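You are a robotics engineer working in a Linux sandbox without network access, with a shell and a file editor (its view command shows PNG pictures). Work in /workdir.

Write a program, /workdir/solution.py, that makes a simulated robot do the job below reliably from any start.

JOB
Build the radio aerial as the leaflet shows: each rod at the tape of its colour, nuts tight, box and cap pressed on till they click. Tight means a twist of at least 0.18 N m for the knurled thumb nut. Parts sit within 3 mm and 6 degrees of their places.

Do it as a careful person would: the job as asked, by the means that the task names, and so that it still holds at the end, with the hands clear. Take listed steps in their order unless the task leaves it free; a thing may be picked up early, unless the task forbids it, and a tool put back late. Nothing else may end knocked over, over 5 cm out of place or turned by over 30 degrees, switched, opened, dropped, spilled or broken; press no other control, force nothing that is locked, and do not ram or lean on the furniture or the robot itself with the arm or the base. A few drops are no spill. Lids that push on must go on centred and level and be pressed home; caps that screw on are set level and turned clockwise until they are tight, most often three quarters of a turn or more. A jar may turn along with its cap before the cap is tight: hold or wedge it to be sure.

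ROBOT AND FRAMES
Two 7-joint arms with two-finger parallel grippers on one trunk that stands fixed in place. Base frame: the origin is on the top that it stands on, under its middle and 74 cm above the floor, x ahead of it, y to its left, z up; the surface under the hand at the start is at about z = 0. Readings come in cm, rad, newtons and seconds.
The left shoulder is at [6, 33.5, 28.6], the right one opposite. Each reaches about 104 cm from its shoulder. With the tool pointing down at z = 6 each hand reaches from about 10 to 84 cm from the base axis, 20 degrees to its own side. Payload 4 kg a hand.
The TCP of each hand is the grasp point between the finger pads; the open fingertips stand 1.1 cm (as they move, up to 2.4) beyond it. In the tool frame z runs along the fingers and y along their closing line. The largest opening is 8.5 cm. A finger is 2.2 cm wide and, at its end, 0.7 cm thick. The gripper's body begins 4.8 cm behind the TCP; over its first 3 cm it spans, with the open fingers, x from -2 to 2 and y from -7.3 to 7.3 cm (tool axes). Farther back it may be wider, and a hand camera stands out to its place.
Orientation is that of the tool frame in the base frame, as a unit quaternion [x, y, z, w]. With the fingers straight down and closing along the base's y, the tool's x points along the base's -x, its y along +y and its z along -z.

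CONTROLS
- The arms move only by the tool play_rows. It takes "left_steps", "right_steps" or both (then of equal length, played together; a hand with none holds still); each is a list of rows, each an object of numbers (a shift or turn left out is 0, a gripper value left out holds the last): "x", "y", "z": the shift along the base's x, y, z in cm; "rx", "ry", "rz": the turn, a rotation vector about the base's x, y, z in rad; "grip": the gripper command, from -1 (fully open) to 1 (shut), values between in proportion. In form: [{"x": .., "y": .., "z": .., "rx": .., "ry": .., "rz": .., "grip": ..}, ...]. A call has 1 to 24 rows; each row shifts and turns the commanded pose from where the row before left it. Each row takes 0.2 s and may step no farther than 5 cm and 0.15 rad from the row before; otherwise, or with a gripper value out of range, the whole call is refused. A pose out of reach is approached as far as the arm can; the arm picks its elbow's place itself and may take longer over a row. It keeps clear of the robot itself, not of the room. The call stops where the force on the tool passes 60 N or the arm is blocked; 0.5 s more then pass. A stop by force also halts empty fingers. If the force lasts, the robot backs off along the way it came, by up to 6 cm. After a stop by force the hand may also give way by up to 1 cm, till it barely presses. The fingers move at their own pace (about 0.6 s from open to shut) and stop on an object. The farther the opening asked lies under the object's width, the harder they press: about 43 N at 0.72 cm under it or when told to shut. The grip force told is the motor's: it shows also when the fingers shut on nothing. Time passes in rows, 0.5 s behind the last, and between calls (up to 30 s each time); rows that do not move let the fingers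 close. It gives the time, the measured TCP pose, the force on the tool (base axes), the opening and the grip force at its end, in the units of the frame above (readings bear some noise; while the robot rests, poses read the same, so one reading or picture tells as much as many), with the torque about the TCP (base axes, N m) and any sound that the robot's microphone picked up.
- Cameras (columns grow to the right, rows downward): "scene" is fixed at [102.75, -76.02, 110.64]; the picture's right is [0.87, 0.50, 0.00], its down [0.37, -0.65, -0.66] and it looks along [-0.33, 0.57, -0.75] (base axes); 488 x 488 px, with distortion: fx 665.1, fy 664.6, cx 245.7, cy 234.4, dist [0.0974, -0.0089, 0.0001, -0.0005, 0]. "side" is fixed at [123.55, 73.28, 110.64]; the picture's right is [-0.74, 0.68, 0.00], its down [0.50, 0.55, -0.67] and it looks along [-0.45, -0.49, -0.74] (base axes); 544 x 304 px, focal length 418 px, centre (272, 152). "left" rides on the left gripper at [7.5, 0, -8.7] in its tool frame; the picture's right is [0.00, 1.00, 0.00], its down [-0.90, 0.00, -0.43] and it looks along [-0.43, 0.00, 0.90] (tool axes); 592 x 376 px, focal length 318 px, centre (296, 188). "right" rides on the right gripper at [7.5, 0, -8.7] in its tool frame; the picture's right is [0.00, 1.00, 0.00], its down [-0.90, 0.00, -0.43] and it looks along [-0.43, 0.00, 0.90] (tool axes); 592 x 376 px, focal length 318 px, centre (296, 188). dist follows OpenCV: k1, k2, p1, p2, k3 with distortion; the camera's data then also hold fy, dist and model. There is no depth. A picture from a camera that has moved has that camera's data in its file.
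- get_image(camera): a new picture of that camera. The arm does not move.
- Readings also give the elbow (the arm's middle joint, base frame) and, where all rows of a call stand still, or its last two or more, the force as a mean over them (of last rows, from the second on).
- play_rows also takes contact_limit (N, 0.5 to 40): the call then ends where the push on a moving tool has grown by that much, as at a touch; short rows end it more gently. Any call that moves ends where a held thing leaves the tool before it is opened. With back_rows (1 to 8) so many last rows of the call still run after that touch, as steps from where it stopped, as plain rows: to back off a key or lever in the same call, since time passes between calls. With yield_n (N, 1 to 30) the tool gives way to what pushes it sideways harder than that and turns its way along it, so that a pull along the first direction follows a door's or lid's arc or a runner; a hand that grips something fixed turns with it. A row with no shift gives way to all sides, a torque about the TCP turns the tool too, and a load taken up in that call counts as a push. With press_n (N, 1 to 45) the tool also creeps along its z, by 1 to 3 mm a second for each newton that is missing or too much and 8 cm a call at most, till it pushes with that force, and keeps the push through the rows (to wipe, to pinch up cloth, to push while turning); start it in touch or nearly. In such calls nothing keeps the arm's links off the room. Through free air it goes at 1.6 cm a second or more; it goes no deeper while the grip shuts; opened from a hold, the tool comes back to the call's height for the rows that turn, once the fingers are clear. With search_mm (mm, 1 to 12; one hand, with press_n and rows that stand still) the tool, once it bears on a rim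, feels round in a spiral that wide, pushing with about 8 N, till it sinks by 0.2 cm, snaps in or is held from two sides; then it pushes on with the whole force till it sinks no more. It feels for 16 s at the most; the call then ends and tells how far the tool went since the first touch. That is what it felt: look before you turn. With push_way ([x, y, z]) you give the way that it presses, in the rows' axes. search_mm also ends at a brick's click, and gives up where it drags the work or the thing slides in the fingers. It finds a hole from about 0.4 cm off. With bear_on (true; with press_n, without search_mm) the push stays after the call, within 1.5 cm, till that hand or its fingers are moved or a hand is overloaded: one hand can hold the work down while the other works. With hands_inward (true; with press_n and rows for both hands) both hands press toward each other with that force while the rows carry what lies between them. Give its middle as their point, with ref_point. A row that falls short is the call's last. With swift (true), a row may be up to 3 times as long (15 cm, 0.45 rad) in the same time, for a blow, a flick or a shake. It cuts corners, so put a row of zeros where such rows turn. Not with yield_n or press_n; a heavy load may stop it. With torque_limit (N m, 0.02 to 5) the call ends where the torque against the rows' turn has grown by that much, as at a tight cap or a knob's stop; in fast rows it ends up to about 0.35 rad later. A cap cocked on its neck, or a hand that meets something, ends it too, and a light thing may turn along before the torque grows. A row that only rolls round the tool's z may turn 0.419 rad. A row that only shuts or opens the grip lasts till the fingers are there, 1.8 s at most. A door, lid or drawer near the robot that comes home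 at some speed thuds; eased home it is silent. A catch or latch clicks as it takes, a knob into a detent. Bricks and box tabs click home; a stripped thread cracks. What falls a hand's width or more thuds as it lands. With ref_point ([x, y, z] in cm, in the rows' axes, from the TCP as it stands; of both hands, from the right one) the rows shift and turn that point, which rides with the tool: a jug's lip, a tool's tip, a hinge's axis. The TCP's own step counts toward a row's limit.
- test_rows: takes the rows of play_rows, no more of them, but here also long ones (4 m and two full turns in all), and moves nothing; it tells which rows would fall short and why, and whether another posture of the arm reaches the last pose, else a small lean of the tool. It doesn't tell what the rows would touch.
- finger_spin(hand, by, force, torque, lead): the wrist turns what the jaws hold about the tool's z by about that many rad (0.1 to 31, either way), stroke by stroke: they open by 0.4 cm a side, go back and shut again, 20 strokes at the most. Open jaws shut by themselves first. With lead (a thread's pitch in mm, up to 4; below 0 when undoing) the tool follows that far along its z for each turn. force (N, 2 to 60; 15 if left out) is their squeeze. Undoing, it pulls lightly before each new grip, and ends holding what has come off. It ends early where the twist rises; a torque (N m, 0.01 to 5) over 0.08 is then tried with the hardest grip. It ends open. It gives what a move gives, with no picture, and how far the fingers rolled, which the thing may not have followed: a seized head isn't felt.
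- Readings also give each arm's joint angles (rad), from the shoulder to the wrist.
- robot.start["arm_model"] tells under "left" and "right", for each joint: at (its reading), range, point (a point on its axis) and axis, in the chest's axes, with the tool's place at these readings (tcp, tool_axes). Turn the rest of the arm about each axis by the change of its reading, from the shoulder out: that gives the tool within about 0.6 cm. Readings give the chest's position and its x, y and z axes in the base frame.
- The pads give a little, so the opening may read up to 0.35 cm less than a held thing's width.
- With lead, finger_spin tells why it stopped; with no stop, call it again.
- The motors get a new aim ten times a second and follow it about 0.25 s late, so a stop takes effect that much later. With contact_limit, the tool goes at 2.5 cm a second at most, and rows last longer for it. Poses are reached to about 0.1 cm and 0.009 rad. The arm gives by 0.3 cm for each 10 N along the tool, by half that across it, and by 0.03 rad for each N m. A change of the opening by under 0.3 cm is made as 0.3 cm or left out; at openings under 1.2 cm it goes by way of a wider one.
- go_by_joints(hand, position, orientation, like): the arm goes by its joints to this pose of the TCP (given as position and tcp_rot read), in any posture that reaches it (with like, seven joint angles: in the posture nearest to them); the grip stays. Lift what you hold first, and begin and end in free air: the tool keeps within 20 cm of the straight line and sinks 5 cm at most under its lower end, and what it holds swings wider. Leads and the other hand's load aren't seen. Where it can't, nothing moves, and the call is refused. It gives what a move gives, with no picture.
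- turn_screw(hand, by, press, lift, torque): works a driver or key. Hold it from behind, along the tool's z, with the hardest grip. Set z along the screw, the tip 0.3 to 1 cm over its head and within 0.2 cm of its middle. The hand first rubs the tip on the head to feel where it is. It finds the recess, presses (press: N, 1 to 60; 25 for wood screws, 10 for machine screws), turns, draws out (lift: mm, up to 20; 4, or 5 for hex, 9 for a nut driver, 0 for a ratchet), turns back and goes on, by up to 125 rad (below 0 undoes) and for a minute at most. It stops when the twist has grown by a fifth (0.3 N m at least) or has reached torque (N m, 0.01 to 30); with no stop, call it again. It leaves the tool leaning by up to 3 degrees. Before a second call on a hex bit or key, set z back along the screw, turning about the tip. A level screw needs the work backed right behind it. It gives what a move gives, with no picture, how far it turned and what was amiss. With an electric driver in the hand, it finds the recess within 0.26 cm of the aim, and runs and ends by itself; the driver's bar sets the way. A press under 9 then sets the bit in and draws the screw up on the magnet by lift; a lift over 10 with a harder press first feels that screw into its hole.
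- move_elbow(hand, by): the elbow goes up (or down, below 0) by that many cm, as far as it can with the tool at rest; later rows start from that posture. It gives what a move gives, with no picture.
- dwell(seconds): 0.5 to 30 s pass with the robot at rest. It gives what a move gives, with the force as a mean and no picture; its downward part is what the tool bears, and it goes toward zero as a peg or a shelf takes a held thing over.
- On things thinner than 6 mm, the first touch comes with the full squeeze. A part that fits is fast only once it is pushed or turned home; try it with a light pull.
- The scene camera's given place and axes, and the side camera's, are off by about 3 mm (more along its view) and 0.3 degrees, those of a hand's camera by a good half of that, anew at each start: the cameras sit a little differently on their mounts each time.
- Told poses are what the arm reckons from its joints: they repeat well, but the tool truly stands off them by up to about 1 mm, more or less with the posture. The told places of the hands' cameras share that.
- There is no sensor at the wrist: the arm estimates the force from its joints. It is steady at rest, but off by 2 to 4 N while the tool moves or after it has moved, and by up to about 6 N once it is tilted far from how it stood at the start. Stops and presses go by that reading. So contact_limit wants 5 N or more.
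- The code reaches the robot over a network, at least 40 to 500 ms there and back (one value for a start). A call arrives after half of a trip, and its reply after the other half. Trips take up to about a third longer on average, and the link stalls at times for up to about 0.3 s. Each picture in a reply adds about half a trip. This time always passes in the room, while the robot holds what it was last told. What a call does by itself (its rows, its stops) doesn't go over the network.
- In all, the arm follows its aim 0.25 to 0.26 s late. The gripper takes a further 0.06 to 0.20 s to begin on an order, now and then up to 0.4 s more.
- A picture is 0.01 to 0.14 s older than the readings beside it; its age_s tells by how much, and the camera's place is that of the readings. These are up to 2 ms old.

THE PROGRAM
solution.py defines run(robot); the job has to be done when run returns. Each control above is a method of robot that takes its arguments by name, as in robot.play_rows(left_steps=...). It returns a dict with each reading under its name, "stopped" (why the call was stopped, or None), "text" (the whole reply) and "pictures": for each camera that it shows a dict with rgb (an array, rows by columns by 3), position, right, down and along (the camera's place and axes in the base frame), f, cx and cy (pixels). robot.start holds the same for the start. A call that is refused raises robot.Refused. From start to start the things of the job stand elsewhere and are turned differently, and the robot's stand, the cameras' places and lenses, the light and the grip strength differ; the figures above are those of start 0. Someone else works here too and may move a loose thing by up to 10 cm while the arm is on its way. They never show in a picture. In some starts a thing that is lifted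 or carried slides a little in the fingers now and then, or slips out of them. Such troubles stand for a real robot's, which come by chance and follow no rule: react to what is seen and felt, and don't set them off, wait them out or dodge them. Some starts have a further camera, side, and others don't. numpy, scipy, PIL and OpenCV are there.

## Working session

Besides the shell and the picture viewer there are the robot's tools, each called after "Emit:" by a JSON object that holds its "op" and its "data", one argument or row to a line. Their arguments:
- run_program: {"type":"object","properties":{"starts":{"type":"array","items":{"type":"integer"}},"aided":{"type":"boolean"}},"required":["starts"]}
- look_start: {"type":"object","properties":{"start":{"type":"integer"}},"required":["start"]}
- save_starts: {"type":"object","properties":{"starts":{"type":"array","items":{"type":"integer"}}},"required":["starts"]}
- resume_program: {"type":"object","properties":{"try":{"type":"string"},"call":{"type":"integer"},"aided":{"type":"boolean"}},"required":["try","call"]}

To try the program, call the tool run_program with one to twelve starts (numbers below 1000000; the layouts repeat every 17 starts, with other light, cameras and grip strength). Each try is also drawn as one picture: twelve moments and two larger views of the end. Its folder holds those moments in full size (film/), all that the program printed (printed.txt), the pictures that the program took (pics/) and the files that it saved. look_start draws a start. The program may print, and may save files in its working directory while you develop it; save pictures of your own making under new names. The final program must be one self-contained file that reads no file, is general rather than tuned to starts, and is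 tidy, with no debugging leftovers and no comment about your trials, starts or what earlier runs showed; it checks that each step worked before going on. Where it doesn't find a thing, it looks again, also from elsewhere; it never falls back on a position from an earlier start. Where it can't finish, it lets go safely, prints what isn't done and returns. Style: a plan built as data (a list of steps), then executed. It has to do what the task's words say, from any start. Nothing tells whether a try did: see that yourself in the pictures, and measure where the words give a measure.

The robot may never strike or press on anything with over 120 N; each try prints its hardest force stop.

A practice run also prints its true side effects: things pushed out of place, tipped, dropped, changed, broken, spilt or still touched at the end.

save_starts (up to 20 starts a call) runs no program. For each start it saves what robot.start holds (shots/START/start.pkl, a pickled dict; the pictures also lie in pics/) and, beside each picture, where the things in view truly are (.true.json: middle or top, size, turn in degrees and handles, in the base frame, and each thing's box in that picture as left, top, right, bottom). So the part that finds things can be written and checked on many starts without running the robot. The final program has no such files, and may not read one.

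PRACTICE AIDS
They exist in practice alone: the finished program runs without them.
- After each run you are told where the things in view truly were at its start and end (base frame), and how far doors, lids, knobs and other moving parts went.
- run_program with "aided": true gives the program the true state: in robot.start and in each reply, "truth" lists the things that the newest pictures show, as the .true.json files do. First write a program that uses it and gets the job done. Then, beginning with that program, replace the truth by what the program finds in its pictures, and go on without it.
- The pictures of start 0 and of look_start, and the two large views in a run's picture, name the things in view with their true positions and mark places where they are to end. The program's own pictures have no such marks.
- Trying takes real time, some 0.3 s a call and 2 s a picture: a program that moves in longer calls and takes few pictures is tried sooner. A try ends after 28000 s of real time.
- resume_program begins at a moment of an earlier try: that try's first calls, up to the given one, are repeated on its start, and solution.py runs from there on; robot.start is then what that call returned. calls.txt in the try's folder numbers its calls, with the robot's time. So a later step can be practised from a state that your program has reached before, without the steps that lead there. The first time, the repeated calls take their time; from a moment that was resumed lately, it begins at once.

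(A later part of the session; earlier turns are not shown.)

```bash
cd /workdir && cat src/10_geometry.py src/20_things.py
```

```text
"""Builds the radio aerial: saddles, rods, thumb nuts, feed box and weather cap.

Lengths are in cm and angles in rad. Poses are 4 x 4 matrices. The boom's frame lies on the
table under the boom's middle, with x along it towards the rod rack and z up.
"""
import copy
import heapq
import itertools
from collections import Counter
from dataclasses import dataclass
from functools import cached_property, lru_cache

import cv2
import numpy as np
from scipy.spatial.transform import Rotation

X, Y, Z = np.eye(3)


# ---------------------------------------------------------------- poses

def pose(rotation=None, place=(0, 0, 0)):
    T = np.eye(4)
    if rotation is not None:
        T[:3, :3] = rotation
    T[:3, 3] = place
    return T


def shift(x=0.0, y=0.0, z=0.0):
    return pose(place=(x, y, z))


def turn(vector):
    return pose(cv2.Rodrigues(np.asarray(vector, float))[0])


def inverse(T):
    return pose(T[:3, :3].T, -T[:3, :3].T @ T[:3, 3])


def apply(T, points):
    return np.asarray(points, float) @ T[:3, :3].T + T[:3, 3]


def rotvec(T):
    return Rotation.from_matrix(T[:3, :3]).as_rotvec()


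def norm(v):
    return np.sqrt(np.sum(np.square(v), axis=-1))


def angle(a, b):
    return float(np.arccos(np.clip(a @ b / (norm(a) * norm(b)), -1, 1)))


def tilt(T):
    return angle(T[:3, 2], Z)


def wrap(a):
    return (a + np.pi) % (2 * np.pi) - np.pi


def swing(a, b):
    """The shortest turn that takes direction a to direction b, as a rotation vector."""
    axis = np.cross(a, b)
    return axis / norm(axis) * angle(a, b) if norm(axis) > 1e-9 else np.zeros(3)


def at(T, place):
    return pose(T[:3, :3], place)


# ---------------------------------------------------------------- shapes

def line(a, b, step=0.2):
    """Points along a straight edge, each with the bit of the edge that it stands for."""
    a, b = np.array(a, float), np.array(b, float)
    n = max(1, round(norm(b - a) / step))
    share = (np.arange(n)[:, None] + 0.5) / n
    return np.hstack([a + share * (b - a), np.tile((b - a) / n, (n, 1))])


def ring(centre, radius, axis=2, step=0.2):
    n = max(10, round(2 * np.pi * radius / step))
    a, b = np.eye(3)[(axis + 1) % 3], np.eye(3)[(axis + 2) % 3]
    t = np.arange(n)[:, None] * 2 * np.pi / n
    return np.hstack([centre + radius * (np.cos(t) * a + np.sin(t) * b),
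                      2 * np.pi * radius / n * (np.cos(t) * b - np.sin(t) * a)])


def belt(box, axis, level, step=0.2):
    """A line right round a box, at this level along one of its axes."""
    i, j = (axis + 1) % 3, (axis + 2) % 3
    corners = np.full((5, 3), float(level))
    corners[:, i] = np.take(box[i], [0, 1, 1, 0, 0])
    corners[:, j] = np.take(box[j], [0, 0, 1, 1, 0])
    return np.vstack([line(a, b, step) for a, b in zip(corners, corners[1:])])


def mirrored(box, axis):
    other = list(box)
    other[axis] = (-box[axis][1], -box[axis][0])
    return [box, tuple(other)]


class Shape:
    """A rigid thing made of boxes (three ranges) and drums (centre, axis, radius, half length).

    Marks are further lines that show in a picture, such as holes and the borders of tapes. Shiny
    drums mirror the room, so their edges are not looked for.
    """

    def __init__(self, boxes=(), drums=(), marks=(), shiny=(), step=0.2):
        ranges = np.array(boxes, float).reshape(-1, 3, 2)
        self.low, self.high = ranges[..., 0], ranges[..., 1]
        self.drums = [(np.array(c, float), a, r, h) for c, a, r, h in list(drums) + list(shiny)]
        self.matt = self.drums[:len(drums)]
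        self.step = step
        edges = [self._box_edges(ranges, step) if len(ranges) else np.zeros((0, 6))]
        for centre, axis, radius, half in self.matt:
            edges += [ring(centre + end * half * np.eye(3)[axis], radius, axis, step) for end in (-1, 1)]
        edges = np.vstack(edges + list(marks))
        self.edges = edges[self.distance(edges[:, :3]) > -0.02]
        self.pieces = [np.array(list(itertools.product(*np.linspace(low, high, 5).T))) for low, high in zip(self.low, self.high)]
        self.pieces += [np.vstack([ring(centre + level * np.eye(3)[axis], radius, axis, 2 * step)[:, :3]
                                   for level in np.linspace(-half, half, 2 + int(2 * half / max(radius, 0.7)))])
                        for centre, axis, radius, half in self.drums]
        self.points = np.vstack([self.edges[:, :3]] + self.pieces[len(self.low):])
        self.radius = norm(self.points).max()
        self.bounds = self.points.min(0), self.points.max(0)

    @cached_property
    def skin(self):
        """Points all over the surface."""
        spacing = max(0.5, 1.5 * self.step)
        lattices = [np.stack(np.meshgrid(*(np.linspace(a, b, 2 + int((b - a) / spacing)) for a, b in zip(low, high))), -1)
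                    for low, high in zip(self.low, self.high)]
        points = np.vstack([lattice.reshape(-1, 3) for lattice in lattices] + self.pieces[len(self.low):])
        return points[self.distance(points) > -0.02]

    def _box_edges(self, ranges, step):
        """The boxes' edges, without those that lie flush in a face of the whole."""
        kept = []
        for box, axis in itertools.product(ranges, range(3)):
            i, j = (axis + 1) % 3, (axis + 2) % 3
            for a, b in itertools.product(box[i], box[j]):
                ends = np.zeros((2, 3))
                ends[:, axis], ends[:, i], ends[:, j] = box[axis], a, b
                edge = line(*ends, step)
                filled = sum(self.distance(edge[:, :3] + 0.01 * (s * np.eye(3)[i] + t * np.eye(3)[j])) < 0
                             for s in (-1, 1) for t in (-1, 1))
                kept.append(edge[filled % 2 == 1])
        return np.vstack(kept)

    def distance(self, points):
        """The signed distance of each point from the surface."""
        best = np.full(len(points), np.inf)
        if len(self.low):
            d = np.maximum(self.low - points[:, None], points[:, None] - self.high)
            best = (norm(np.maximum(d, 0)) + np.minimum(d.max(-1), 0)).min(1)
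        for centre, axis, radius, half in self.drums:
            p = points - centre
            along, out = np.abs(p[:, axis]) - half, np.hypot(p[:, axis - 1], p[:, axis - 2]) - radius
            best = np.minimum(best, np.hypot(np.maximum(along, 0), np.maximum(out, 0))
                              + np.minimum(np.maximum(along, out), 0))
        return best

    def hides(self, points, eye, shrink=0.015):
        """Which points are hidden from the eye by this shape, made smaller by shrink."""
        ray = eye - points
        ray[np.abs(ray) < 1e-9] = 1e-9
        hidden = np.zeros(len(points), bool)
        if len(self.low):
            a = (self.low + shrink - points[:, None]) / ray[:, None]
            b = (self.high - shrink - points[:, None]) / ray[:, None]
            hidden = (np.maximum(np.minimum(a, b).max(-1), 0) < np.minimum(np.maximum(a, b).min(-1), 1)).any(1)
        for centre, axis, radius, half in self.drums:
            p, flat = points - centre, [axis - 1, axis - 2]
            a, b = (shrink - half - p[:, axis]) / ray[:, axis], (half - shrink - p[:, axis]) / ray[:, axis]
            square = np.sum(ray[:, flat] ** 2, 1)
            middle = -np.sum(p[:, flat] * ray[:, flat], 1) / square
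            width = np.sqrt(np.maximum(middle ** 2 - (np.sum(p[:, flat] ** 2, 1) - (radius - shrink) ** 2) / square, 0))
            hidden |= (np.maximum(np.maximum(np.minimum(a, b), middle - width), 0)
                       < np.minimum(np.minimum(np.maximum(a, b), middle + width), 1))
        return hidden

    def outline(self, eye):
        """The edges that are seen from the eye, with the flanks of the drums."""
        edges = [self.edges]
        for centre, axis, radius, half in self.matt:
            along = np.eye(3)[axis]
            out = (eye - centre) * (1 - along)
            far = norm(out)
            if far > 1.5 * radius:
                cos = radius / far
                for side in (-1, 1):
                    p = centre + radius / far * (cos * out + side * np.sqrt(1 - cos ** 2) * np.cross(along, out))
                    edges.append(line(p - half * along, p + half * along, self.step))
        edges = np.vstack(edges)
        return edges[~self.hides(edges[:, :3], eye)]


# ---------------------------------------------------------------- the things of the job

BOARD_TOP, BOOM_TOP, STUD_TOP = 0.9, 4.5, 8.1
BOARD_HALF = np.array([43.0, 16.0])
STUDS = (-17.0, -7.0, 5.0, 17.0)
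TAPES = (-14.8, -9.2, 2.8, 14.8)
PIN = -1.0
NOTCHES, NOTCH_HEIGHT = (25.4, 30.2, 35.0, 39.8), 2.57      # of the rod rack
TUBE = 0.9


def make_boom():
    bar = ((-20, 20), (-0.975, 0.975), (2.55, BOOM_TOP - 0.05))
    studs = [((u, 0, 6.2), 2, 0.29, 1.8) for u in STUDS]
    tapes = [belt(bar, 0, u + side * 0.66) for u in TAPES for side in (-1, 1)]
    return Shape([bar], studs + [((PIN, 0, 4.78), 2, 0.49, 0.34)], tapes)


def make_cradle():
    blocks = [((u - 1.1, u + 1.1), v, (BOARD_TOP, 4.08)) for u in (-12, 11) for v in ((-3, -1.1), (1.1, 3))]
    return Shape(blocks + mirrored(((20.15, 21.25), (-1.95, 1.95), (BOARD_TOP, 3.65)), 0), step=0.4)


def make_leaflet():
    """In the frame of its printed face, which leans back from the middle of its lower edge."""
    return Shape([((-21, 21), (0, 0.3), (0, 29.7))], step=0.7)


def make_saddle():
    plate = ((-1.295, 1.295), (-1.79, 1.79), (-0.29, 0.47))
    legs = mirrored((plate[0], (1.07, 1.79), (-1.08, -0.29)), 1)
    walls = mirrored(((0.78, 1.295), plate[1], (0.47, 1.08)), 0)
    return Shape([plate] + legs + walls, marks=[ring((0, 0, z), 0.36, step=0.1) for z in plate[2]])


def make_rod(length):
    block = ((-0.68, 0.68), (-1.97, 1.97), (-0.54, 0.54))
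    tips = [((0, end * (length / 2 - 1.56), 0), 1, 0.53, 1.47) for end in (-1, 1)]
    holes = [ring((0, 0, z), 0.345, step=0.1) for z in block[2]]
    return Shape([block], tips, holes, shiny=[((0, 0, 0), 1, TUBE / 2, length / 2 - 0.3)])


def make_nut():
    holes = [ring((0, 0, z), 0.295, step=0.1) for z in (-0.7, 0.68)]
    return Shape(drums=[((0, 0, 0.22), 2, 1.31, 0.38)], marks=holes + [ring((0, 0, -0.7), 0.62)],
                 shiny=[((0, 0, -0.2), 2, 1.15, 0.15), ((0, 0, -0.5), 2, 0.62, 0.2)])


def make_box():
    body = ((-1.98, 1.98), (-1.77, 1.77), (-1.73, 1.05))
    rails = mirrored((body[0], (1.07, 1.77), (-2.49, -1.73)), 1)
    marks = [belt(body, 2, -1.73), belt(body, 2, -0.76), ring((0, 0, 2.5), 0.6)]
    return Shape([body] + rails, [((0, 0, 1.72), 2, 0.74, 0.67)], marks)


def make_cap():
    return Shape(drums=[((0, 0, 0), 2, 1.165, 0.91)], marks=[ring((0, 0, -0.91), 0.78)])


def fingertip(opening):
    """How far the fingertips stand beyond the TCP."""
    return float(np.sqrt(5.75 ** 2 - (opening / 2 - 0.55) ** 2)) - 3.3


def make_pads(opening):
    """The lines of the finger pads that the hand's own camera sees."""
    w, t = opening / 2, fingertip(opening)
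    lines = [((1.075, 0.157, -3.6), (1.075, 0.157, -0.6)), ((1.075, 0.675, -3.6), (1.075, 0.675, -0.6)),
             ((1.075, 0.2, -3.711), (1.075, 0.6, -3.711)), ((0.92, 0.15, -0.062), (0.92, 0.6, -0.062)),
             ((-1.128, 0.012, -3.4), (-1.128, 0.012, -0.6))]
    return Shape(marks=[line(*(np.array(ends) + (0, w, t)) * (1, side, 1), 0.08) for ends in lines for side in (-1, 1)])


@lru_cache(maxsize=None)
def make_hand(opening, whole=True):
    """The fingers and their links; if whole, also the camera and the wrist."""
    w, t = opening / 2, fingertip(opening)
    knuckles = max(6.2, w + 3.1)
    boxes = (mirrored(((-1.1, 1.1), (w, w + 0.72), (t - 3.8, t)), 1)
             + mirrored(((-0.7, 0.7), (w + 0.7, w + 1.4), (t - 3.8, t - 1.0)), 1)
             + mirrored(((-1.9, 1.9), (w + 0.1, w + 1.6), (t - 7.0, t - 3.8)), 1)
             + mirrored(((-1.4, 1.4), (w + 0.1, w + 3.1), (t - 7.0, t - 4.5)), 1)
             + [((-2, 2), (-knuckles, knuckles), (-9.5, t - 6.8))])
    if not whole:
        return Shape(boxes, step=5)
    boxes += [((5.5, 10.5), (-2, 2), (-12, -7.2)), ((-5.5, 9), (-5, 5), (-18, -11.5))]
    return Shape(boxes, shiny=[((0, 0, -21), 2, 4.7, 14.6)], step=0.5)


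MOUNT = pose(np.array([[0, -0.9027, -0.4303], [1, 0, 0], [0, -0.4303, 0.9027]]), (7.5, 0, -8.7))
LEAFLET_LEAN = turn(-0.468 * X)
BOOM, CRADLE, LEAFLET = make_boom(), make_cradle(), make_leaflet()
BOARD = Shape([((-BOARD_HALF[0], BOARD_HALF[0]), (-BOARD_HALF[1], BOARD_HALF[1]), (-0.1, BOARD_TOP))], step=1)
RACK = Shape(mirrored(((23.3, 41.9), (6.5, 7.5), (BOARD_TOP, 2.9)), 1), step=0.5)
POSTS = Shape(shiny=[((x, y, 18), 2, 6.5, 18) for x, y in ((0, 0), (6, 33.5), (6, -33.5))], step=0.8)
LEAFLET_STAND = Shape([((-21, 21), (0, 19.3), (0, 0.3)), ((-16, 16), (9, 19.3), (0, 17))], step=1)


@dataclass(eq=False)
class Kind:
    name: str
    shape: Shape
    size: tuple             # overall, along its own axes
    colour: str
    closing: tuple          # the axes along which the fingers may close on it
    hold: float             # how far above its middle it is held
    depths: tuple           # how far the fingertips may reach past that point
    proof: tuple            # the least that a picture must bear out: of its edges, of its colour, and of both
    count: int = 1
    round: bool = False

    def twins(self, count=12):
        """The turns that leave it looking the same."""
        if self.round:
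            return [turn(a * Z) for a in np.arange(count) * 2 * np.pi / count]
        twins = [np.eye(4), turn(np.pi * Z)]
        return twins + [T @ turn(np.pi * Y) for T in twins] if self.name == "rod" else twins


@dataclass(eq=False)
class Part:
    kind: Kind
    pose: np.ndarray
    seen_from: float = np.inf       # the distance of the nearest look at it
    failures: int = 0

    @property
    def place(self):
        return self.pose[:3, 3]

    @property
    def solid(self):
        return self.kind.shape, self.pose

    def distance_to(self, point):
        return self.kind.shape.distance(apply(inverse(self.pose), [point]))[0]


SADDLE = Kind("saddle", make_saddle(), (2.6, 3.6, 2.2), "dark", (0, 1), 0.1, (0.55, 0.1), (0.45, 0.4, 0.92), count=4)
NUT = Kind("nut", make_nut(), (2.7, 2.7, 1.4), "gold", (0,), 0.2, (0.5, 0.25, 0.0), (0.47, 0.38, 0.95), count=4, round=True)
BOX = Kind("box", make_box(), (4.0, 3.6, 5.0), "grey", (1, 0), -0.3, (0.7, 0.2), (0.48, 0.25, 0.88))
CAP = Kind("cap", make_cap(), (2.4, 2.4, 1.9), "orange", (0,), 0.0, (0.4, 0.1), (0.55, 0.5, 1.05), round=True)
RODS = {colour: Kind("rod", make_rod(length), (1.4, length, 1.1), colour, (0,), 0.0, (0.15, -0.05), (0.42, 0, 0))
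        for colour, length in (("red", 31.4), ("yellow", 29.4), ("green", 27.4), ("blue", 26.0))}
```

```bash
cd /workdir && cat src/50_arm.py src/60_bench.py
```

```text
# ---------------------------------------------------------------- the arms

DOWN = pose(np.diag([-1.0, 1.0, -1.0]))
UPPER_ARM, FOREARM, WRIST = 42.1, 31.4, 30.95
WIDEST = 8.5
SQUEEZE = 0.4   # how far under a part's width the fingers are told to go
TOUCH = 6.0     # N


class Trouble(Exception):
    """Something did not go as meant; the step is taken up anew."""


def tool_at(stance):
    """A stance is the tool's place, its lean from straight down (a rotation vector) and its twist."""
    return at(turn(stance[3:6]) @ turn(stance[6] * Z) @ DOWN, stance[:3])


def stances_between(a, b, stride):
    count = int(np.ceil(max(norm(b[:3] - a[:3]) / stride, (norm(b[3:6] - a[3:6]) + abs(b[6] - a[6])) / 0.14, 1e-6)))
    return list(np.linspace(a, b, count + 1)[1:])


def rows_along(stances):
    tools = [tool_at(stance) for stance in stances]
    return [dict(zip(("x", "y", "z", "rx", "ry", "rz"), map(float, [*(b - a)[:3, 3], *rotvec(b @ inverse(a))])))
            for a, b in zip(tools, tools[1:])]


class Arm:
    """One arm with its hand and camera. The readings are shared between the arms."""

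    def __init__(self, robot, name, readings):
        self.robot, self.name, self.readings = robot, name, readings
        self.side = 1 if name == "left" else -1
        self.shoulder = np.add(readings["chest position"], readings["arm_model"][name]["point"][1])
        self.clicked = False                # whether a click was heard while it pressed
        self.held = None                    # the part in the hand
        self.grasp = None                   # the tool's pose in that part's frame
        self.camera_error = np.eye(4)
        self.offset = np.zeros(3)           # from the TCP's reading to its place as the camera's data give it
        self.calibrate(readings["pictures"][name])

    @property
    def tool(self):
        return pose(Rotation.from_quat(self.readings[self.name + "_tcp_rot"]).as_matrix(),
                    self.readings[self.name + "_position"] + self.offset)

    @property
    def opening(self):
        return round(float(np.clip(self.readings[self.name + "_gripper_width"], 0, WIDEST)), 1)

    @property
    def grips(self):
        return self.readings[self.name + "_gripper_force"] > 5

    def calibrate(self, picture):
        """Finds how the camera truly sits on the hand, from where it sees the finger pads."""
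        view = View(picture)
        T, pads = view.pose @ inverse(MOUNT), make_pads(self.readings[self.name + "_gripper_width"])
        fits = [fit(pads, at(T, T[:3, 3] + view.pose[:3, :3] @ start), [view], (0.15, 0.15, 0.3, 0.002, 0.002, 0.002),
                    reaches=(6, 4, 3, 2, 2), prior=T, axes=view.pose)
                for start in itertools.product((-0.2, 0, 0.2), (-0.15, 0.15), (-0.8, -0.4, 0, 0.4, 0.8))]
        best = max(fits, key=lambda f: f.share)
        if best.share > 0.7:
            self.camera_error = inverse(T) @ best.pose
        self.take(picture)

    def take(self, picture):
        T = View(picture).pose @ inverse(MOUNT)
        self.offset = T[:3, 3] - self.readings[self.name + "_position"]
        self.view = View(picture, T @ inverse(self.camera_error) @ inverse(T), [(make_hand(self.opening, False), T)])
        self.view.tool = T
        return self.view

    def picture(self):
        return self.robot.get_image(camera=self.name)["pictures"][self.name]

    def look(self):
        return self.take(self.picture())

    def call(self, control, **arguments):
        reply = getattr(self.robot, control)(**arguments)
        self.readings.update(reply)
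        self.clicked |= any(sound in str(reply.get("heard")) for sound in ("snap", "click"))
        return reply["stopped"]

    def play(self, rows, **arguments):
        """Plays any number of rows, and tells why they were stopped, if they were."""
        for first in range(0, len(rows), 24):
            stopped = self.call("play_rows", **{self.name + "_steps": rows[first:first + 24]}, **arguments)
            if stopped:
                return stopped
        return None

    def set_opening(self, opening):
        if opening == 0 or abs(opening - self.opening) > 0.25:
            self.play([{"grip": float(np.clip(1 - 2 * opening / WIDEST, -1, 1))}])

    def wrist(self, T):
        return T[:3, 3] - WRIST * T[:3, 2] - self.shoulder

    def stance(self, T, wound=2.75):
        """The stance for a tool pose; of the twists that give it, the one nearest to being so far wound."""
        lean = swing(-Z, T[:3, 2])
        level = turn(-lean) @ T @ DOWN
        middle = np.arctan2(*self.wrist(T)[1::-1]) + self.side * wound
        return np.array([*T[:3, 3], *lean, middle + wrap(np.arctan2(level[1, 0], level[0, 0]) - middle)])

    def now(self):
        return self.stance(self.tool, np.pi - self.readings[self.name + "_joint angles"][6])

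    def elbow(self, T):
        wrist = self.wrist(T)
        far = norm(wrist)
        along = (UPPER_ARM ** 2 - FOREARM ** 2 + far ** 2) / (2 * far)
        up = Z - wrist * wrist[2] / far ** 2
        return wrist * along / far + up / norm(up) * np.sqrt(max(UPPER_ARM ** 2 - along ** 2, 0))

    def reaches(self, T, spare=0.0):
        """Whether the arm gets there with its elbow up, in front of its shoulder and away from its joints' ends."""
        wrist = self.wrist(T)
        return (27 + spare < norm(wrist) < 72.3 - spare and norm(wrist[:2]) > 23 + spare and wrist[0] > -3
                and angle(wrist - self.elbow(T), T[:3, 2]) < 1.95)

    def twists_to(self, stance):
        wrist = self.wrist(tool_at(stance))
        return -0.15 < self.side * (stance[6] - np.arctan2(wrist[1], wrist[0])) < 5.5

    def drawn_in(self, stance):
        """The stance moved level, towards or away from the shoulder, till it is in reach."""
        wrist = self.wrist(tool_at(stance))
        flat = norm(wrist[:2])
        change = np.clip(flat, 28, np.sqrt(max(71.5 ** 2 - wrist[2] ** 2, 28 ** 2))) / flat - 1
        return stance + np.pad(wrist[:2] * change, (0, 5))

    def parking(self):
        way = self.side * 0.42
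        return tool_at(np.array([*(self.shoulder[:2] + 42 * np.array([np.cos(way), np.sin(way)])), 38, 0, 0, 0, way + self.side * 1.4]))

    @property
    def contorted(self):
        joints = self.readings[self.name + "_joint angles"]
        return joints[1] < 0 or abs(joints[2]) > 1.6

    def straighten(self):
        """At the parking place, takes the usual posture with the elbow up."""
        T = self.parking()
        self.call("go_by_joints", hand=self.name, position=T[:3, 3].tolist(), like=[-0.42, 0.3, 0, 1.3, 0, 1.5, np.pi - 1.4],
                  orientation=Rotation.from_matrix(T[:3, :3]).as_quat().tolist())

    def can_follow(self, stances):
        path = [self.now()]
        for stance in stances:
            path += list(np.linspace(path[-1], stance, 2 + int(abs(stance[6] - path[-1][6]) / 2))[1:])
        return "fall short" not in self.robot.test_rows(**{self.name + "_steps": rows_along(path)})["text"]

    def follow(self, stances, stride):
        """Goes through free air along these stances, with a halt at each sharp corner."""
        rows, last, heading = [], self.now(), None
        for stance in stances:
            if norm(stance - last) > 0.01:
                corner = heading is not None and angle(heading, stance - last) > 0.9
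                rows += [{}] * corner + rows_along([last] + stances_between(last, stance, stride))
                last, heading = stance, stance - last
        stopped = self.play(rows and rows + [{}])
        self.check_hold()
        if stopped or norm(self.tool[:3, 3] - last[:3]) > 1:
            raise Trouble(f"the {self.name} arm did not get to its goal ({stopped or 'out of reach'})")

    def near(self, T):
        stance, now = self.stance(T), self.now()
        stance[6] = now[6] + wrap(stance[6] - now[6])
        return stance

    def glide(self, T, stride=2.0):
        self.follow([self.near(T)], stride)

    def rise(self, by):
        """Goes up, and draws in or leans less where that is needed to stay in reach."""
        goals = [self.drawn_in(self.now() * (1, 1, 1, lean, lean, lean, 1) + np.pad(by * Z, (0, 4))) for lean in (1, 0.8, 0.6, 0.3, 0)]
        self.follow([next((goal for goal in goals if self.reaches(tool_at(goal))), goals[-1])], 1.2)

    def creep(self, T, stride=0.3):
        """Goes to a pose close by, gently, and stops at a touch. Gives the distance that is left."""
        self.play(rows_along([self.now()] + stances_between(self.now(), self.near(T), stride)), contact_limit=TOUCH)
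        self.check_hold()
        return norm(T[:3, 3] - self.tool[:3, 3])

    def check_hold(self):
        if self.held and (not self.grips or self.opening < 0.3):
            part, self.held = self.held, None
            raise Trouble(f"the {part.kind.name} slipped out of the fingers")


# ---------------------------------------------------------------- what is known about the bench

CLOSE = 28      # a look from nearer than this tells for sure how a part lies


class Bench:
    """Where the boom, the leaflet and the parts are."""

    def __init__(self, boom, leaflet):
        self.boom, self.leaflet = boom, leaflet
        self.loose = []
        self.mounted = {}       # by step: the part's pose in the boom's frame

    def aerial(self, without=None):
        return [(BOOM, self.boom), (CRADLE, self.boom)] + [(step.kind.shape, self.boom @ T) for step, T in self.mounted.items()
                                                           if step is not without]

    def fixtures(self):
        return self.aerial() + [(RACK, self.boom), (LEAFLET, self.leaflet @ shift(y=-0.7) @ LEAFLET_LEAN),
                                (LEAFLET_STAND, self.leaflet), (POSTS, np.eye(4))]

    def blinds(self, part=None):
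        """What may hide a part."""
        return self.aerial() + [other.solid for other in self.loose if other is not part and part is not None
                                and norm(other.place - part.place) < other.kind.shape.radius + part.kind.shape.radius + 2]

    def cloud(self, without=None, fixed=True):
        """Points all over what is in the way."""
        things = self.fixtures() * fixed + [part.solid for part in self.loose if part is not without]
        return np.vstack([np.zeros((0, 3))] + [apply(T, shape.skin) for shape, T in things])

    def room(self, shape, T, cloud):
        """How far a shape is from the cloud (2 at most), and how far it is above the ground."""
        local = apply(inverse(T), cloud)
        near = local[((local > shape.bounds[0] - 2) & (local < shape.bounds[1] + 2)).all(1)]
        points = apply(T, shape.points)
        points = points[points[:, 2] < points[:, 2].min() + BOARD_TOP]
        return shape.distance(near).min(initial=2), np.min(points[:, 2] - ground(self.boom, points))

    def free_spots(self, part):
        """Places on the board with room all round, or for a rod the empty notches, each with the room that it has."""
        if part.kind.name == "rod":
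            cloud = self.cloud(part, fixed=False)
            poses = [self.boom @ shift(x, 0, NOTCH_HEIGHT) for x in NOTCHES]
            return [(T[:3, 3], room) for T in poses if (room := self.room(part.kind.shape, T, cloud)[0]) > 1]
        cloud = self.cloud(part)
        cloud = cloud[cloud[:, 2] < 12][::3, :2]
        spots = apply(self.boom, grid(np.arange(-39, 20, 2), np.arange(-12, 12.1, 2), BOARD_TOP).reshape(-1, 3))
        return [(spot, room) for spot in spots if (room := norm(cloud - spot[:2]).min()) > 4]

    def track_boom(self, view, blinds=()):
        """Measures the boom anew where enough of it shows. Gives False if the picture speaks against it."""
        blinds = self.aerial()[1:] + list(blinds)
        found = fit(BOOM, self.boom, [view], (0.5, 0.5, 0.02, 0.001, 0.001, 0.01), blinds, (4, 3, 2, 2), prior=self.level_boom())
        if found.share < 0.6:
            found = max(found, refit_boom(self.level_boom(), [view], blinds), key=lambda f: f.share)
        shown = found.length / view.scale(apply(self.boom, BOOM_TOP * Z))
        if found.share > 0.45 and shown > 6:
            self.boom = found.pose
        return found.share > 0.45 or shown < 15

    def level_boom(self):
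        return shift(*self.boom[:2, 3]) @ turn(np.arctan2(self.boom[1, 0], self.boom[0, 0]) * Z)

    def in_sight(self, kind, T, view, blinds):
        """The share of a part's outline that the picture can show."""
        outline = kind.shape.outline(apply(inverse(T), view.eye))
        return view.shows(apply(T, outline[:, :3]), blinds).mean()

    def credible(self, kind, found, view, colours, blinds, familiar=False):
        """Whether a part's own edges and its colour bear out a fit. For a familiar part, clear edges will do."""
        least_share, least_fill, least_sum = kind.proof
        if kind.name == "rod":
            return found.share > least_share + 0.12 * (not familiar) and found.length > 8 * view.scale(found.pose[:3, 3])
        outline = kind.shape.outline(apply(inverse(found.pose), view.eye))
        uv, normal, length = view.trace(outline, found.pose)
        length = counted_once(uv, normal, length)
        own = view.shows(apply(found.pose, outline[:, :3]), blinds) & (sample(colours.free.astype(np.uint8), uv[:, None])[:, 0] > 0)
        if length[own].sum() < (0.35 if familiar else 0.55) * length.sum():
            return False
        miss, clear = view.snap(uv[own], normal[own], 2)
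        share = np.average(clear * np.exp(-0.5 * (miss / 0.7) ** 2), weights=length[own])
        fill = colours.fill(kind, view.cover([(kind.shape, found.pose)]))
        return (share > least_share and fill > least_fill and share + 0.7 * fill > least_sum) or (familiar and share > least_share + 0.05)

    def refit(self, part, view, colours, thorough):
        """A known part's pose in a new picture, or None if it isn't there."""
        kind, blinds = part.kind, self.blinds(part)
        if kind.name == "rod":
            found = fit_rod(kind, part.pose, view, self.boom, blinds)
        else:
            starts = [part.pose] + (around(part.pose, 0.3, 0.15) if thorough else [])
            found = max((fit_part(kind, T, [view], self.boom, blinds, (5, 4, 3, 2)) for T in starts), key=merit)
            if thorough and (part.seen_from > CLOSE or found.share < 0.5):
                for leaning in (False, True):
                    other = search_part(kind, view, view.project(part.place), self.boom, blinds, leaning)
                    found = max(other, found, key=rank)
                    if found.share > 0.6:
                        break
        familiar = part.seen_from <= CLOSE and norm(found.pose[:3, 3] - part.place) < 0.6
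        return found if self.credible(kind, found, view, colours, blinds, familiar) else None

    def update(self, view, target=None, held=()):
        """Checks the known parts against a picture, and takes in those that are new in it."""
        colours = Colours(view, self.boom, self.fixtures() + list(held))
        for part in list(self.loose):
            distance = norm(part.place - view.eye)
            shown = self.in_sight(part.kind, part.pose, view, self.blinds(part) + list(held))
            if part is not target and shown < (0.9 if part.kind.name == "rod" else 0.75):
                continue
            close = target is not None and norm(part.place - target.place) < 8 and part.seen_from > CLOSE
            found = self.refit(part, view, colours, part is target or close)
            if found is None:
                if distance < 1.5 * part.seen_from or part is target:
                    self.loose.remove(part)
            elif part is target or distance < 1.2 * part.seen_from:
                part.pose = found.pose
                part.seen_from = distance if part is target or close or distance > CLOSE else part.seen_from
        for kind in RODS.values():
            if all(known.kind is not kind for known in self.loose + list(self.mounted)) and not held:
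                hidden = view.cover([self.fixtures()[0]] + self.fixtures()[-3:] + view.blinds, 2)
                found = search_rod(kind, view, hidden, self.boom, self.aerial())
                if found and found.share > 0.48:
                    self.add(kind, found.pose, view)
        for kind in (BOX, NUT, CAP, SADDLE):
            if sum(step.kind is kind for step in self.mounted) < kind.count:
                self.discover(kind, view, colours)

    def discover(self, kind, view, colours):
        """Looks for new parts of a kind. A saddle has no colour of its own, so what was taken for one may prove to be another part."""
        def known():
            return [part for part in self.loose if kind is SADDLE or part.kind is not SADDLE]

        for _, pixel in colours.spots(kind, view.cover([part.solid for part in known()], 2))[:6]:
            if all(part.distance_to(view.at_height(pixel, 2)) > 0.3 for part in known()):
                found = search_part(kind, view, np.array(pixel), self.boom, self.aerial())
                if self.credible(kind, found, view, colours, self.aerial()) and all(part.distance_to(found.pose[:3, 3]) > 0.3 for part in known()):
                    self.add(kind, found.pose, view)

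    def add(self, kind, T, view):
        part = Part(kind, T, max(norm(T[:3, 3] - view.eye), CLOSE + 1))
        self.loose = [other for other in self.loose if other.kind is not SADDLE or part.distance_to(other.place) > 0.6] + [part]
```

```bash
cd /workdir && cat src/70_plan.py
```

```text
# ---------------------------------------------------------------- planning moves

STAND_OFF = 5.5     # the hand halts this far behind a grasp to look once more


@dataclass(eq=False)
class Move:
    """One hand takes a part and sets it somewhere: on its seat if final, else on the board."""
    arm: Arm
    grasp: np.ndarray       # the tool's pose in the part's frame
    width: float
    opening: float
    goal: np.ndarray
    final: bool


def backed_off(T, by):
    return T @ shift(z=-by)


def grasps(kind, T, off_centre):
    """The ways to hold a part that lies so: the tool's pose in its frame, the width held, and a cost."""
    if not kind.round:
        lines = [(side * np.eye(3)[axis], axis) for axis in kind.closing for side in (-1, 1)]
    else:
        level = np.arctan2(T[2, 0], -T[2, 1]) if abs(T[2, 2]) < 0.99 else 0.0
        lines = [(np.array([np.cos(level + a), np.sin(level + a), 0]), 0) for a in np.arange(12) * np.pi / 6]
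    for (closing, axis), pitch in itertools.product(lines, wrap(np.arange(24) * np.pi / 12)):
        way = turn(pitch * closing)[:3, :3] @ -Z
        if (T[:3, :3] @ way)[2] < -0.45:
            width, across = kind.size[axis], np.cross(closing, way)
            for depth, aside in itertools.product(kind.depths, (0, -0.55, 0.55) if off_centre else (0,)):
                place = kind.hold * Z + (depth - fingertip(width)) * way + aside * across
                cost = 0.15 * kind.closing.index(axis) + 0.2 * kind.depths.index(depth) + abs(aside)
                yield pose(np.column_stack([across, closing, way]), place), width, abs(pitch), cost


def tube_grasps(T):
    """The ways to hold a rod beside its block, from any side, so as to shift or roll it."""
    for roll, pitch in itertools.product(np.arange(24) * np.pi / 12, (0, -0.35, 0.35)):
        for side in (-1, 1):
            grasp = turn(roll * Y) @ turn(side * np.pi / 2 * Z) @ turn(pitch * Y) @ DOWN
            if (T @ grasp)[2, 2] < -0.6:
                for along, depth in itertools.product((-3.8, 3.8, -9, 9), (0.3, 0.1)):
                    yield at(grasp, along * Y + (depth - fingertip(TUBE)) * grasp[:3, 2]), TUBE, abs(pitch), 1 + 0.1 * abs(along) - depth


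class Planner:
    """Finds the moves that bring one part nearer to its seat."""

    def __init__(self, bench, arms, active, part):
        self.bench, self.arms, self.active, self.part = bench, arms, active, part
        self.cloud = bench.cloud(part)
        self.tall = self.cloud[self.cloud[:, 2] > 12][::5]
        self.refusals = Counter()       # by arm and finality: the moves that the arm turned out not to reach

    def usable(self, arm, T, lift):
        return (arm.reaches(T, 0.4) and arm.reaches(backed_off(T, STAND_OFF), 0.2) and arm.reaches(shift(z=lift) @ T, 0.2)
                and arm.twists_to(arm.stance(T)))

    def room(self, arm, T, width, opening):
        """The least room that the hand has as it comes in, closes and leaves; below 0 if it can't."""
        least = 2.0
        for hand, back in ((opening, 0), (width, 0), (opening, 1.5), (opening, 3.5), (opening, STAND_OFF)):
            beside, above = self.bench.room(make_hand(round(hand, 1)), backed_off(T, back), self.cloud)
            least = min(least, beside - 0.15)
            if least < 0 or above < 0.18:
                return -1
        forearm = np.linspace(arm.wrist(T), arm.elbow(T), 6) + arm.shoulder
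        return least if norm(forearm[:, None] - self.tall).min() > 8 else -1

    def moves(self, source, goals, final):
        """The moves from the source to one of the goals, the best first."""
        heap, rooms, order = [], {}, itertools.count()
        holds = list(grasps(self.part.kind, source, off_centre=source is self.part.pose and not final))
        if self.part.kind.name == "rod" and not final:
            holds += tube_grasps(source)
        for arm, (grasp, width, pitch, cost) in itertools.product(self.arms, holds):
            pick = source @ grasp
            if (final and pitch > 0.3) or not self.usable(arm, pick, 0):
                continue
            start = arm.stance(pick)
            cost += 1.5 * tilt(pick @ DOWN) + 0.06 * abs(start[6] - arm.now()[6]) + 0.3 * (arm is not self.active)
            for goal in goals:
                put = goal @ grasp
                if put[2, 2] < -0.45 and self.usable(arm, put, 5):
                    rolled = abs(arm.stance(put)[6] - start[6]) * (1 if self.part.kind.name == "rod" else 0.08)
                    move = Move(arm, grasp, width, width + 1.6, goal, final)
                    heap.append((cost + (3 if final else 1) * tilt(put @ DOWN) + rolled, next(order), False, move))
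        heapq.heapify(heap)
        while heap:
            cost, _, checked, move = heapq.heappop(heap)
            if self.refusals[move.arm, final] >= (5 if final else 12):
                continue
            if checked:
                yield move
                continue
            key = (move.arm, id(move.grasp))
            if key not in rooms:
                rooms[key] = max(((self.room(move.arm, source @ move.grasp, move.width, move.width + gap), gap) for gap in (1.6, 1.0, 0.7)),
                                 key=lambda found: min(found[0], 0.4) + 0.4 * found[1] * (found[0] >= 0))
            room, gap = rooms[key]
            put = shift(z=0.15 if final else 0.35) @ move.goal @ move.grasp
            if room >= 0 and self.room(move.arm, put, move.width, move.width + 0.9) >= 0:
                move.opening = move.width + gap
                heapq.heappush(heap, (cost + 1.5 * max(0.8 - room, 0) + 0.5 * (1.6 - gap), next(order), True, move))

    def spots(self, source, seat, count):
        """Free places on the way to the seat, some way apart from each other."""
        def detour(entry):
            spot, room = entry
            hands = [arm for arm in self.arms if arm.reaches(at(DOWN, spot + 9 * Z), 2)]
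            serves = any(arm.reaches(at(DOWN, seat[:3, 3] + 7 * Z), 0.2) for arm in hands)
            return (0.3 * (norm(spot - source[:3, 3]) + norm(spot - seat[:3, 3])) - 3 * min(room, 9) - 6 * len(hands) + 100 * (not serves)
                    + 2 * max(board_edge(self.bench.boom, spot)[0] + 7, 0))
        chosen = []
        for spot, _ in sorted(self.bench.free_spots(self.part), key=detour):
            if len(chosen) < count and all(norm(spot - other) > 4.5 for other in chosen):
                chosen.append(spot)
        return chosen

    def lying(self, spot, rest):
        """The part on a spot, resting so, in all the ways that it can be turned there."""
        kind, boom = self.part.kind, self.bench.boom
        if kind.name == "rod":
            return [at(boom @ rest @ twin, spot) for twin in kind.twins()]
        return [set_down(kind, at(boom @ turn(yaw * Z) @ rest, spot), boom) for yaw in np.arange(12) * np.pi / 6]

    def rests(self, stops):
        """The ways to set the part down, if so many stops are left before its seat."""
        if self.part.kind.name == "rod":
            return [turn(roll * Y) for roll in ((0.2, -0.2) if stops == 1 else (0.79, -0.79, 1.31, -1.31))]
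        return [np.eye(4)] if stops == 1 else [turn(np.pi / 2 * axis) for axis in (X, Y)]

    def as_it_lies(self, T):
        """The ways to set the part down that are most like this pose."""
        return self.rests(1) + self.rests(2) if self.part.kind.name == "rod" else [flattened(self.part.kind, inverse(self.bench.boom) @ T)]

    def routes(self, source, seat, stops, spots=None):
        """First moves of the routes that set the part down so many times before its seat."""
        if stops == 0:
            yield from self.moves(source, [seat @ twin for twin in self.part.kind.twins()], True)
            return
        for spot, rest in itertools.product(spots or self.spots(source, seat, 8 if stops == 1 else 3), self.rests(stops)):
            leads_on = {}
            for move in itertools.islice(self.moves(source, self.lying(spot, rest), False), 6):
                if id(move.goal) not in leads_on:
                    leads_on[id(move.goal)] = any(self.routes(move.goal, seat, stops - 1, [spot]))
                if leads_on[id(move.goal)]:
                    yield move

    def first_moves(self, seat):
        for stops in range(3):
            yield from self.routes(self.part.pose, seat, stops)

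    def resting_places(self, arm):
        """Poses on the board in which the arm can set down the part that it holds."""
        here = arm.tool @ inverse(arm.grasp)
        for spot, rest in itertools.product(self.spots(here, here, 8), self.as_it_lies(here)):
            for goal in sorted(self.lying(spot, rest), key=lambda goal: abs(arm.stance(goal @ arm.grasp)[6] - arm.now()[6])):
                T = shift(z=0.8) @ goal @ arm.grasp
                if T[2, 2] < -0.45 and self.usable(arm, T, 4) and self.room(arm, T, arm.opening, arm.opening + 1) >= 0:
                    yield goal

    def moves_aside(self):
        """Moves that set the part down elsewhere as it lies."""
        source = self.part.pose
        for spot, rest in itertools.product(self.spots(source, source, 8), self.as_it_lies(source)[:1]):
            if norm(spot - source[:3, 3]) > 4.5:
                yield from itertools.islice(self.moves(source, self.lying(spot, rest), False), 2)

    def slides(self):
        """Level shifts that take the part out into the open without its meeting anything, the best first."""
        part, low = self.part, self.cloud[self.cloud[:, 2] < 12, :2]
        least = min(self.bench.room(part.kind.shape, part.pose, self.cloud)[0], 0.3) - 0.1
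        open_by = lambda place: min(norm(low - place[:2]).min(), 7)
        found = []
        for a in np.arange(16) * np.pi / 8:
            for far in range(1, 11):
                slide = far * np.array([np.cos(a), np.sin(a), 0])
                outside = board_edge(self.bench.boom, part.place + slide)[0]
                if (self.bench.room(part.kind.shape, shift(*slide) @ part.pose, self.cloud)[0] < least
                        or (outside < 0) != (board_edge(self.bench.boom, part.place)[0] < 0)):
                    break
                if far > 1 and open_by(part.place + slide) > open_by(part.place) + 0.7:
                    found.append((0.15 * far + max(outside + 5, 0) - open_by(part.place + slide), slide))
        return [slide for _, slide in sorted(found, key=lambda entry: entry[0])]

    def drags(self):
        """Ways to lay the shut fingertips on the part and draw it out: the arm, the tool's pose and the shift."""
        skin, hand = apply(self.part.pose, self.part.kind.shape.skin), make_hand(0.0)
        touches = []
        for yaw, pitch, (x, y) in itertools.product(np.arange(12) * np.pi / 6, (0, 0.35, -0.35, 0.7, -0.7),
                                                    ((0, 0), (0.7, 0), (-0.7, 0), (0, 0.7), (0, -0.7))):
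            T = turn(yaw * Z) @ turn(pitch * Y) @ DOWN
            lowest = apply(T, (-1.1 * np.sign(np.round(T[2, 0], 3)), 0, fingertip(0)))
            T = at(T, np.array([*self.part.place[:2] + (x, y), skin[:, 2].max()]) - lowest)
            T = next((U for U in (shift(z=-z) @ T for z in np.arange(0, 1.5, 0.1)) if hand.distance(apply(inverse(U), skin)).min() < 0.1), None)
            if T is not None and (room := self.room_to_drag(T)) > 0.15:
                touches.append((abs(pitch) + np.hypot(x, y) - min(room, 0.8), T))
        for slide in self.slides()[:30:3]:
            for _, T in sorted(touches, key=lambda entry: entry[0])[:40]:
                if all(self.room_to_drag(shift(*(share * slide)) @ T) > 0.15 for share in (0.25, 0.5, 0.75, 1)):
                    for arm in sorted(self.arms, key=lambda arm: arm is not self.active):
                        if self.usable(arm, T, 0) and self.usable(arm, shift(*slide) @ T, 0):
                            yield arm, T, slide

    def room_to_drag(self, T):
        return min(self.bench.room(make_hand(0.0), U, self.cloud)[0] for U in (shift(z=-0.4) @ T, backed_off(T, 2), backed_off(T, STAND_OFF)))


def ways(arm, goal, boom):
    """Paths of stances to a goal, from the shortest to the most roundabout."""
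    start = arm.now()
    yield [goal]
    for height in (12, 15, 19, 25, 34):
        up, down = (arm.drawn_in(np.array([*s[:2], max(s[2], height), *s[3:]])) for s in (start, goal))
        yield [up, down, goal]
        middle = (up + down) / 2
        along = apply(inverse(boom), middle[:3])[0]
        for via in (middle[:2], apply(boom, along * X)[:2], apply(boom, (min(along, -32), 4, 0))[:2]):
            yield [up, arm.drawn_in(np.array([*via, *middle[2:]])), down, goal]


def low_way(start, goal, boom, is_clear, lane):
    """A path for a load: in from the board's far edge, beside the boom if it is to take a lane, and as low as may be."""
    (x, y, _), (x_goal, _, _) = apply(inverse(boom), [start[:3], goal[:3]])
    vias = [(x, -8)] if y < -10 else []
    enter, leave = np.clip([x, x_goal], -25, 25)
    if lane and abs(enter - leave) > 6:
        side = 7.5 if y > -2 or x < -27 else -7.5
        vias += [(enter, side), (leave, side)]
    places = np.array([start[:2]] + [apply(boom, (*via, 0))[:2] for via in vias] + [goal[:2]])
    covered = np.cumsum(norm(np.diff(places, axis=0, prepend=places[:1])) + 1e-6)
    corners = [np.array([*place, *(start + (goal - start) * share)[2:]]) for place, share in zip(places, covered / covered[-1])]
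    path = np.array([start] + [stance for a, b in zip(corners, corners[1:]) for stance in stances_between(a, b, 2.0)])
    for stance in path[1:-1]:
        stance[2] = next((z for z in np.arange(4, 22, 0.6) if is_clear(np.array([*stance[:2], z, *stance[3:]]))), 22)
    apart = np.abs(np.subtract.outer(np.arange(len(path)), np.arange(len(path))))
    path[:, 2] = np.max(path[:, 2] - 2.0 * np.maximum(apart - 1, 0), axis=1)
    return list(path) + [goal]


def clear_way(bench, arm, goal, low=False):
    """The first path that keeps the hand and its load well clear of everything, or None."""
    cloud, hand = bench.cloud(), make_hand(arm.opening)

    def room(stance):
        T = tool_at(stance)
        rooms = [bench.room(hand, T, cloud)]
        if arm.held:
            rooms.append(bench.room(arm.held.kind.shape, T @ inverse(arm.grasp), cloud))
        return np.min(rooms, axis=0)

    start = arm.now()
    ends = [(stance, room(stance)) for stance in (start, goal)]

    def is_clear(stance):
        need = np.array([1.5, 2.5 if low else 5.5])
        for end, there in ends:
            need = np.minimum(need, there - 0.2 + 0.5 * max(norm(stance[:2] - end[:2]) - 2.5, 0))
        return (arm.reaches(tool_at(stance), -0.8) or norm(stance[:2] - start[:2]) < 5) and (room(stance) >= need).all()

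    lanes = () if not low else (False,) if arm.held.kind.name == "rod" else (True, False)
    for way in itertools.chain((low_way(start, goal, bench.boom, is_clear, lane) for lane in lanes), ways(arm, goal, bench.boom)):
        if all(is_clear(stance) for a, b in zip([start] + way, way) for stance in stances_between(a, b, 1.5)):
            return way
    return None


def outlooks(bench, arms, liked, points, distance, variety=0):
    """Arms and tool poses from which the hand's camera shows all the points, the handiest first."""
    middle, cloud, found = points.mean(0), bench.cloud(), []
    blinds = bench.fixtures()[-3:] + bench.aerial()[:2] * (distance < 30)
    for arm, yaw, pitch, above in itertools.product(arms, np.arange(12) * np.pi / 6 + 0.2 * variety, (0, 0.22, 0.44, -0.2), (0.08, 0.3)):
        T = turn(yaw * Z) @ turn(pitch * Y) @ DOWN
        T = at(T, middle - apply(T @ MOUNT, distance * np.array([0, -np.sin(above), np.cos(above)])))
        stance = arm.stance(T)
        if arm.reaches(T, 0.5) and arm.twists_to(stance):
            view = arm.view.moved(T @ MOUNT, [(make_hand(WIDEST if distance > 30 else 6.0, False), T)])
            behind = apply(inverse(bench.boom), view.at_height(view.project(middle + (2 * Z - 1.5 * bench.boom[:3, 1])), 0))
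            change = stance - arm.now()
            cost = (0.04 * norm(change[:3]) + 0.25 * abs(change[6]) * (variety == 0) + 0.7 * abs(pitch) + 1.5 * (arm is not liked)
                    + 4 * abs(angle(view.eye - middle, Z) - 0.25) + 0.6 * max(-BOARD_HALF[1] - 4 - behind[1], 0)
                    + np.sin(yaw + 2.4 * variety) * (variety > 0) + 6 * (1 - view.shows(points, blinds, 10).mean()))
            found.append((cost, arm, T))
    for _, arm, T in sorted(found, key=lambda entry: entry[0]):
        beside, above = bench.room(make_hand(WIDEST), T, cloud)
        if beside > 1.5 and above > 6:
            yield arm, T
```

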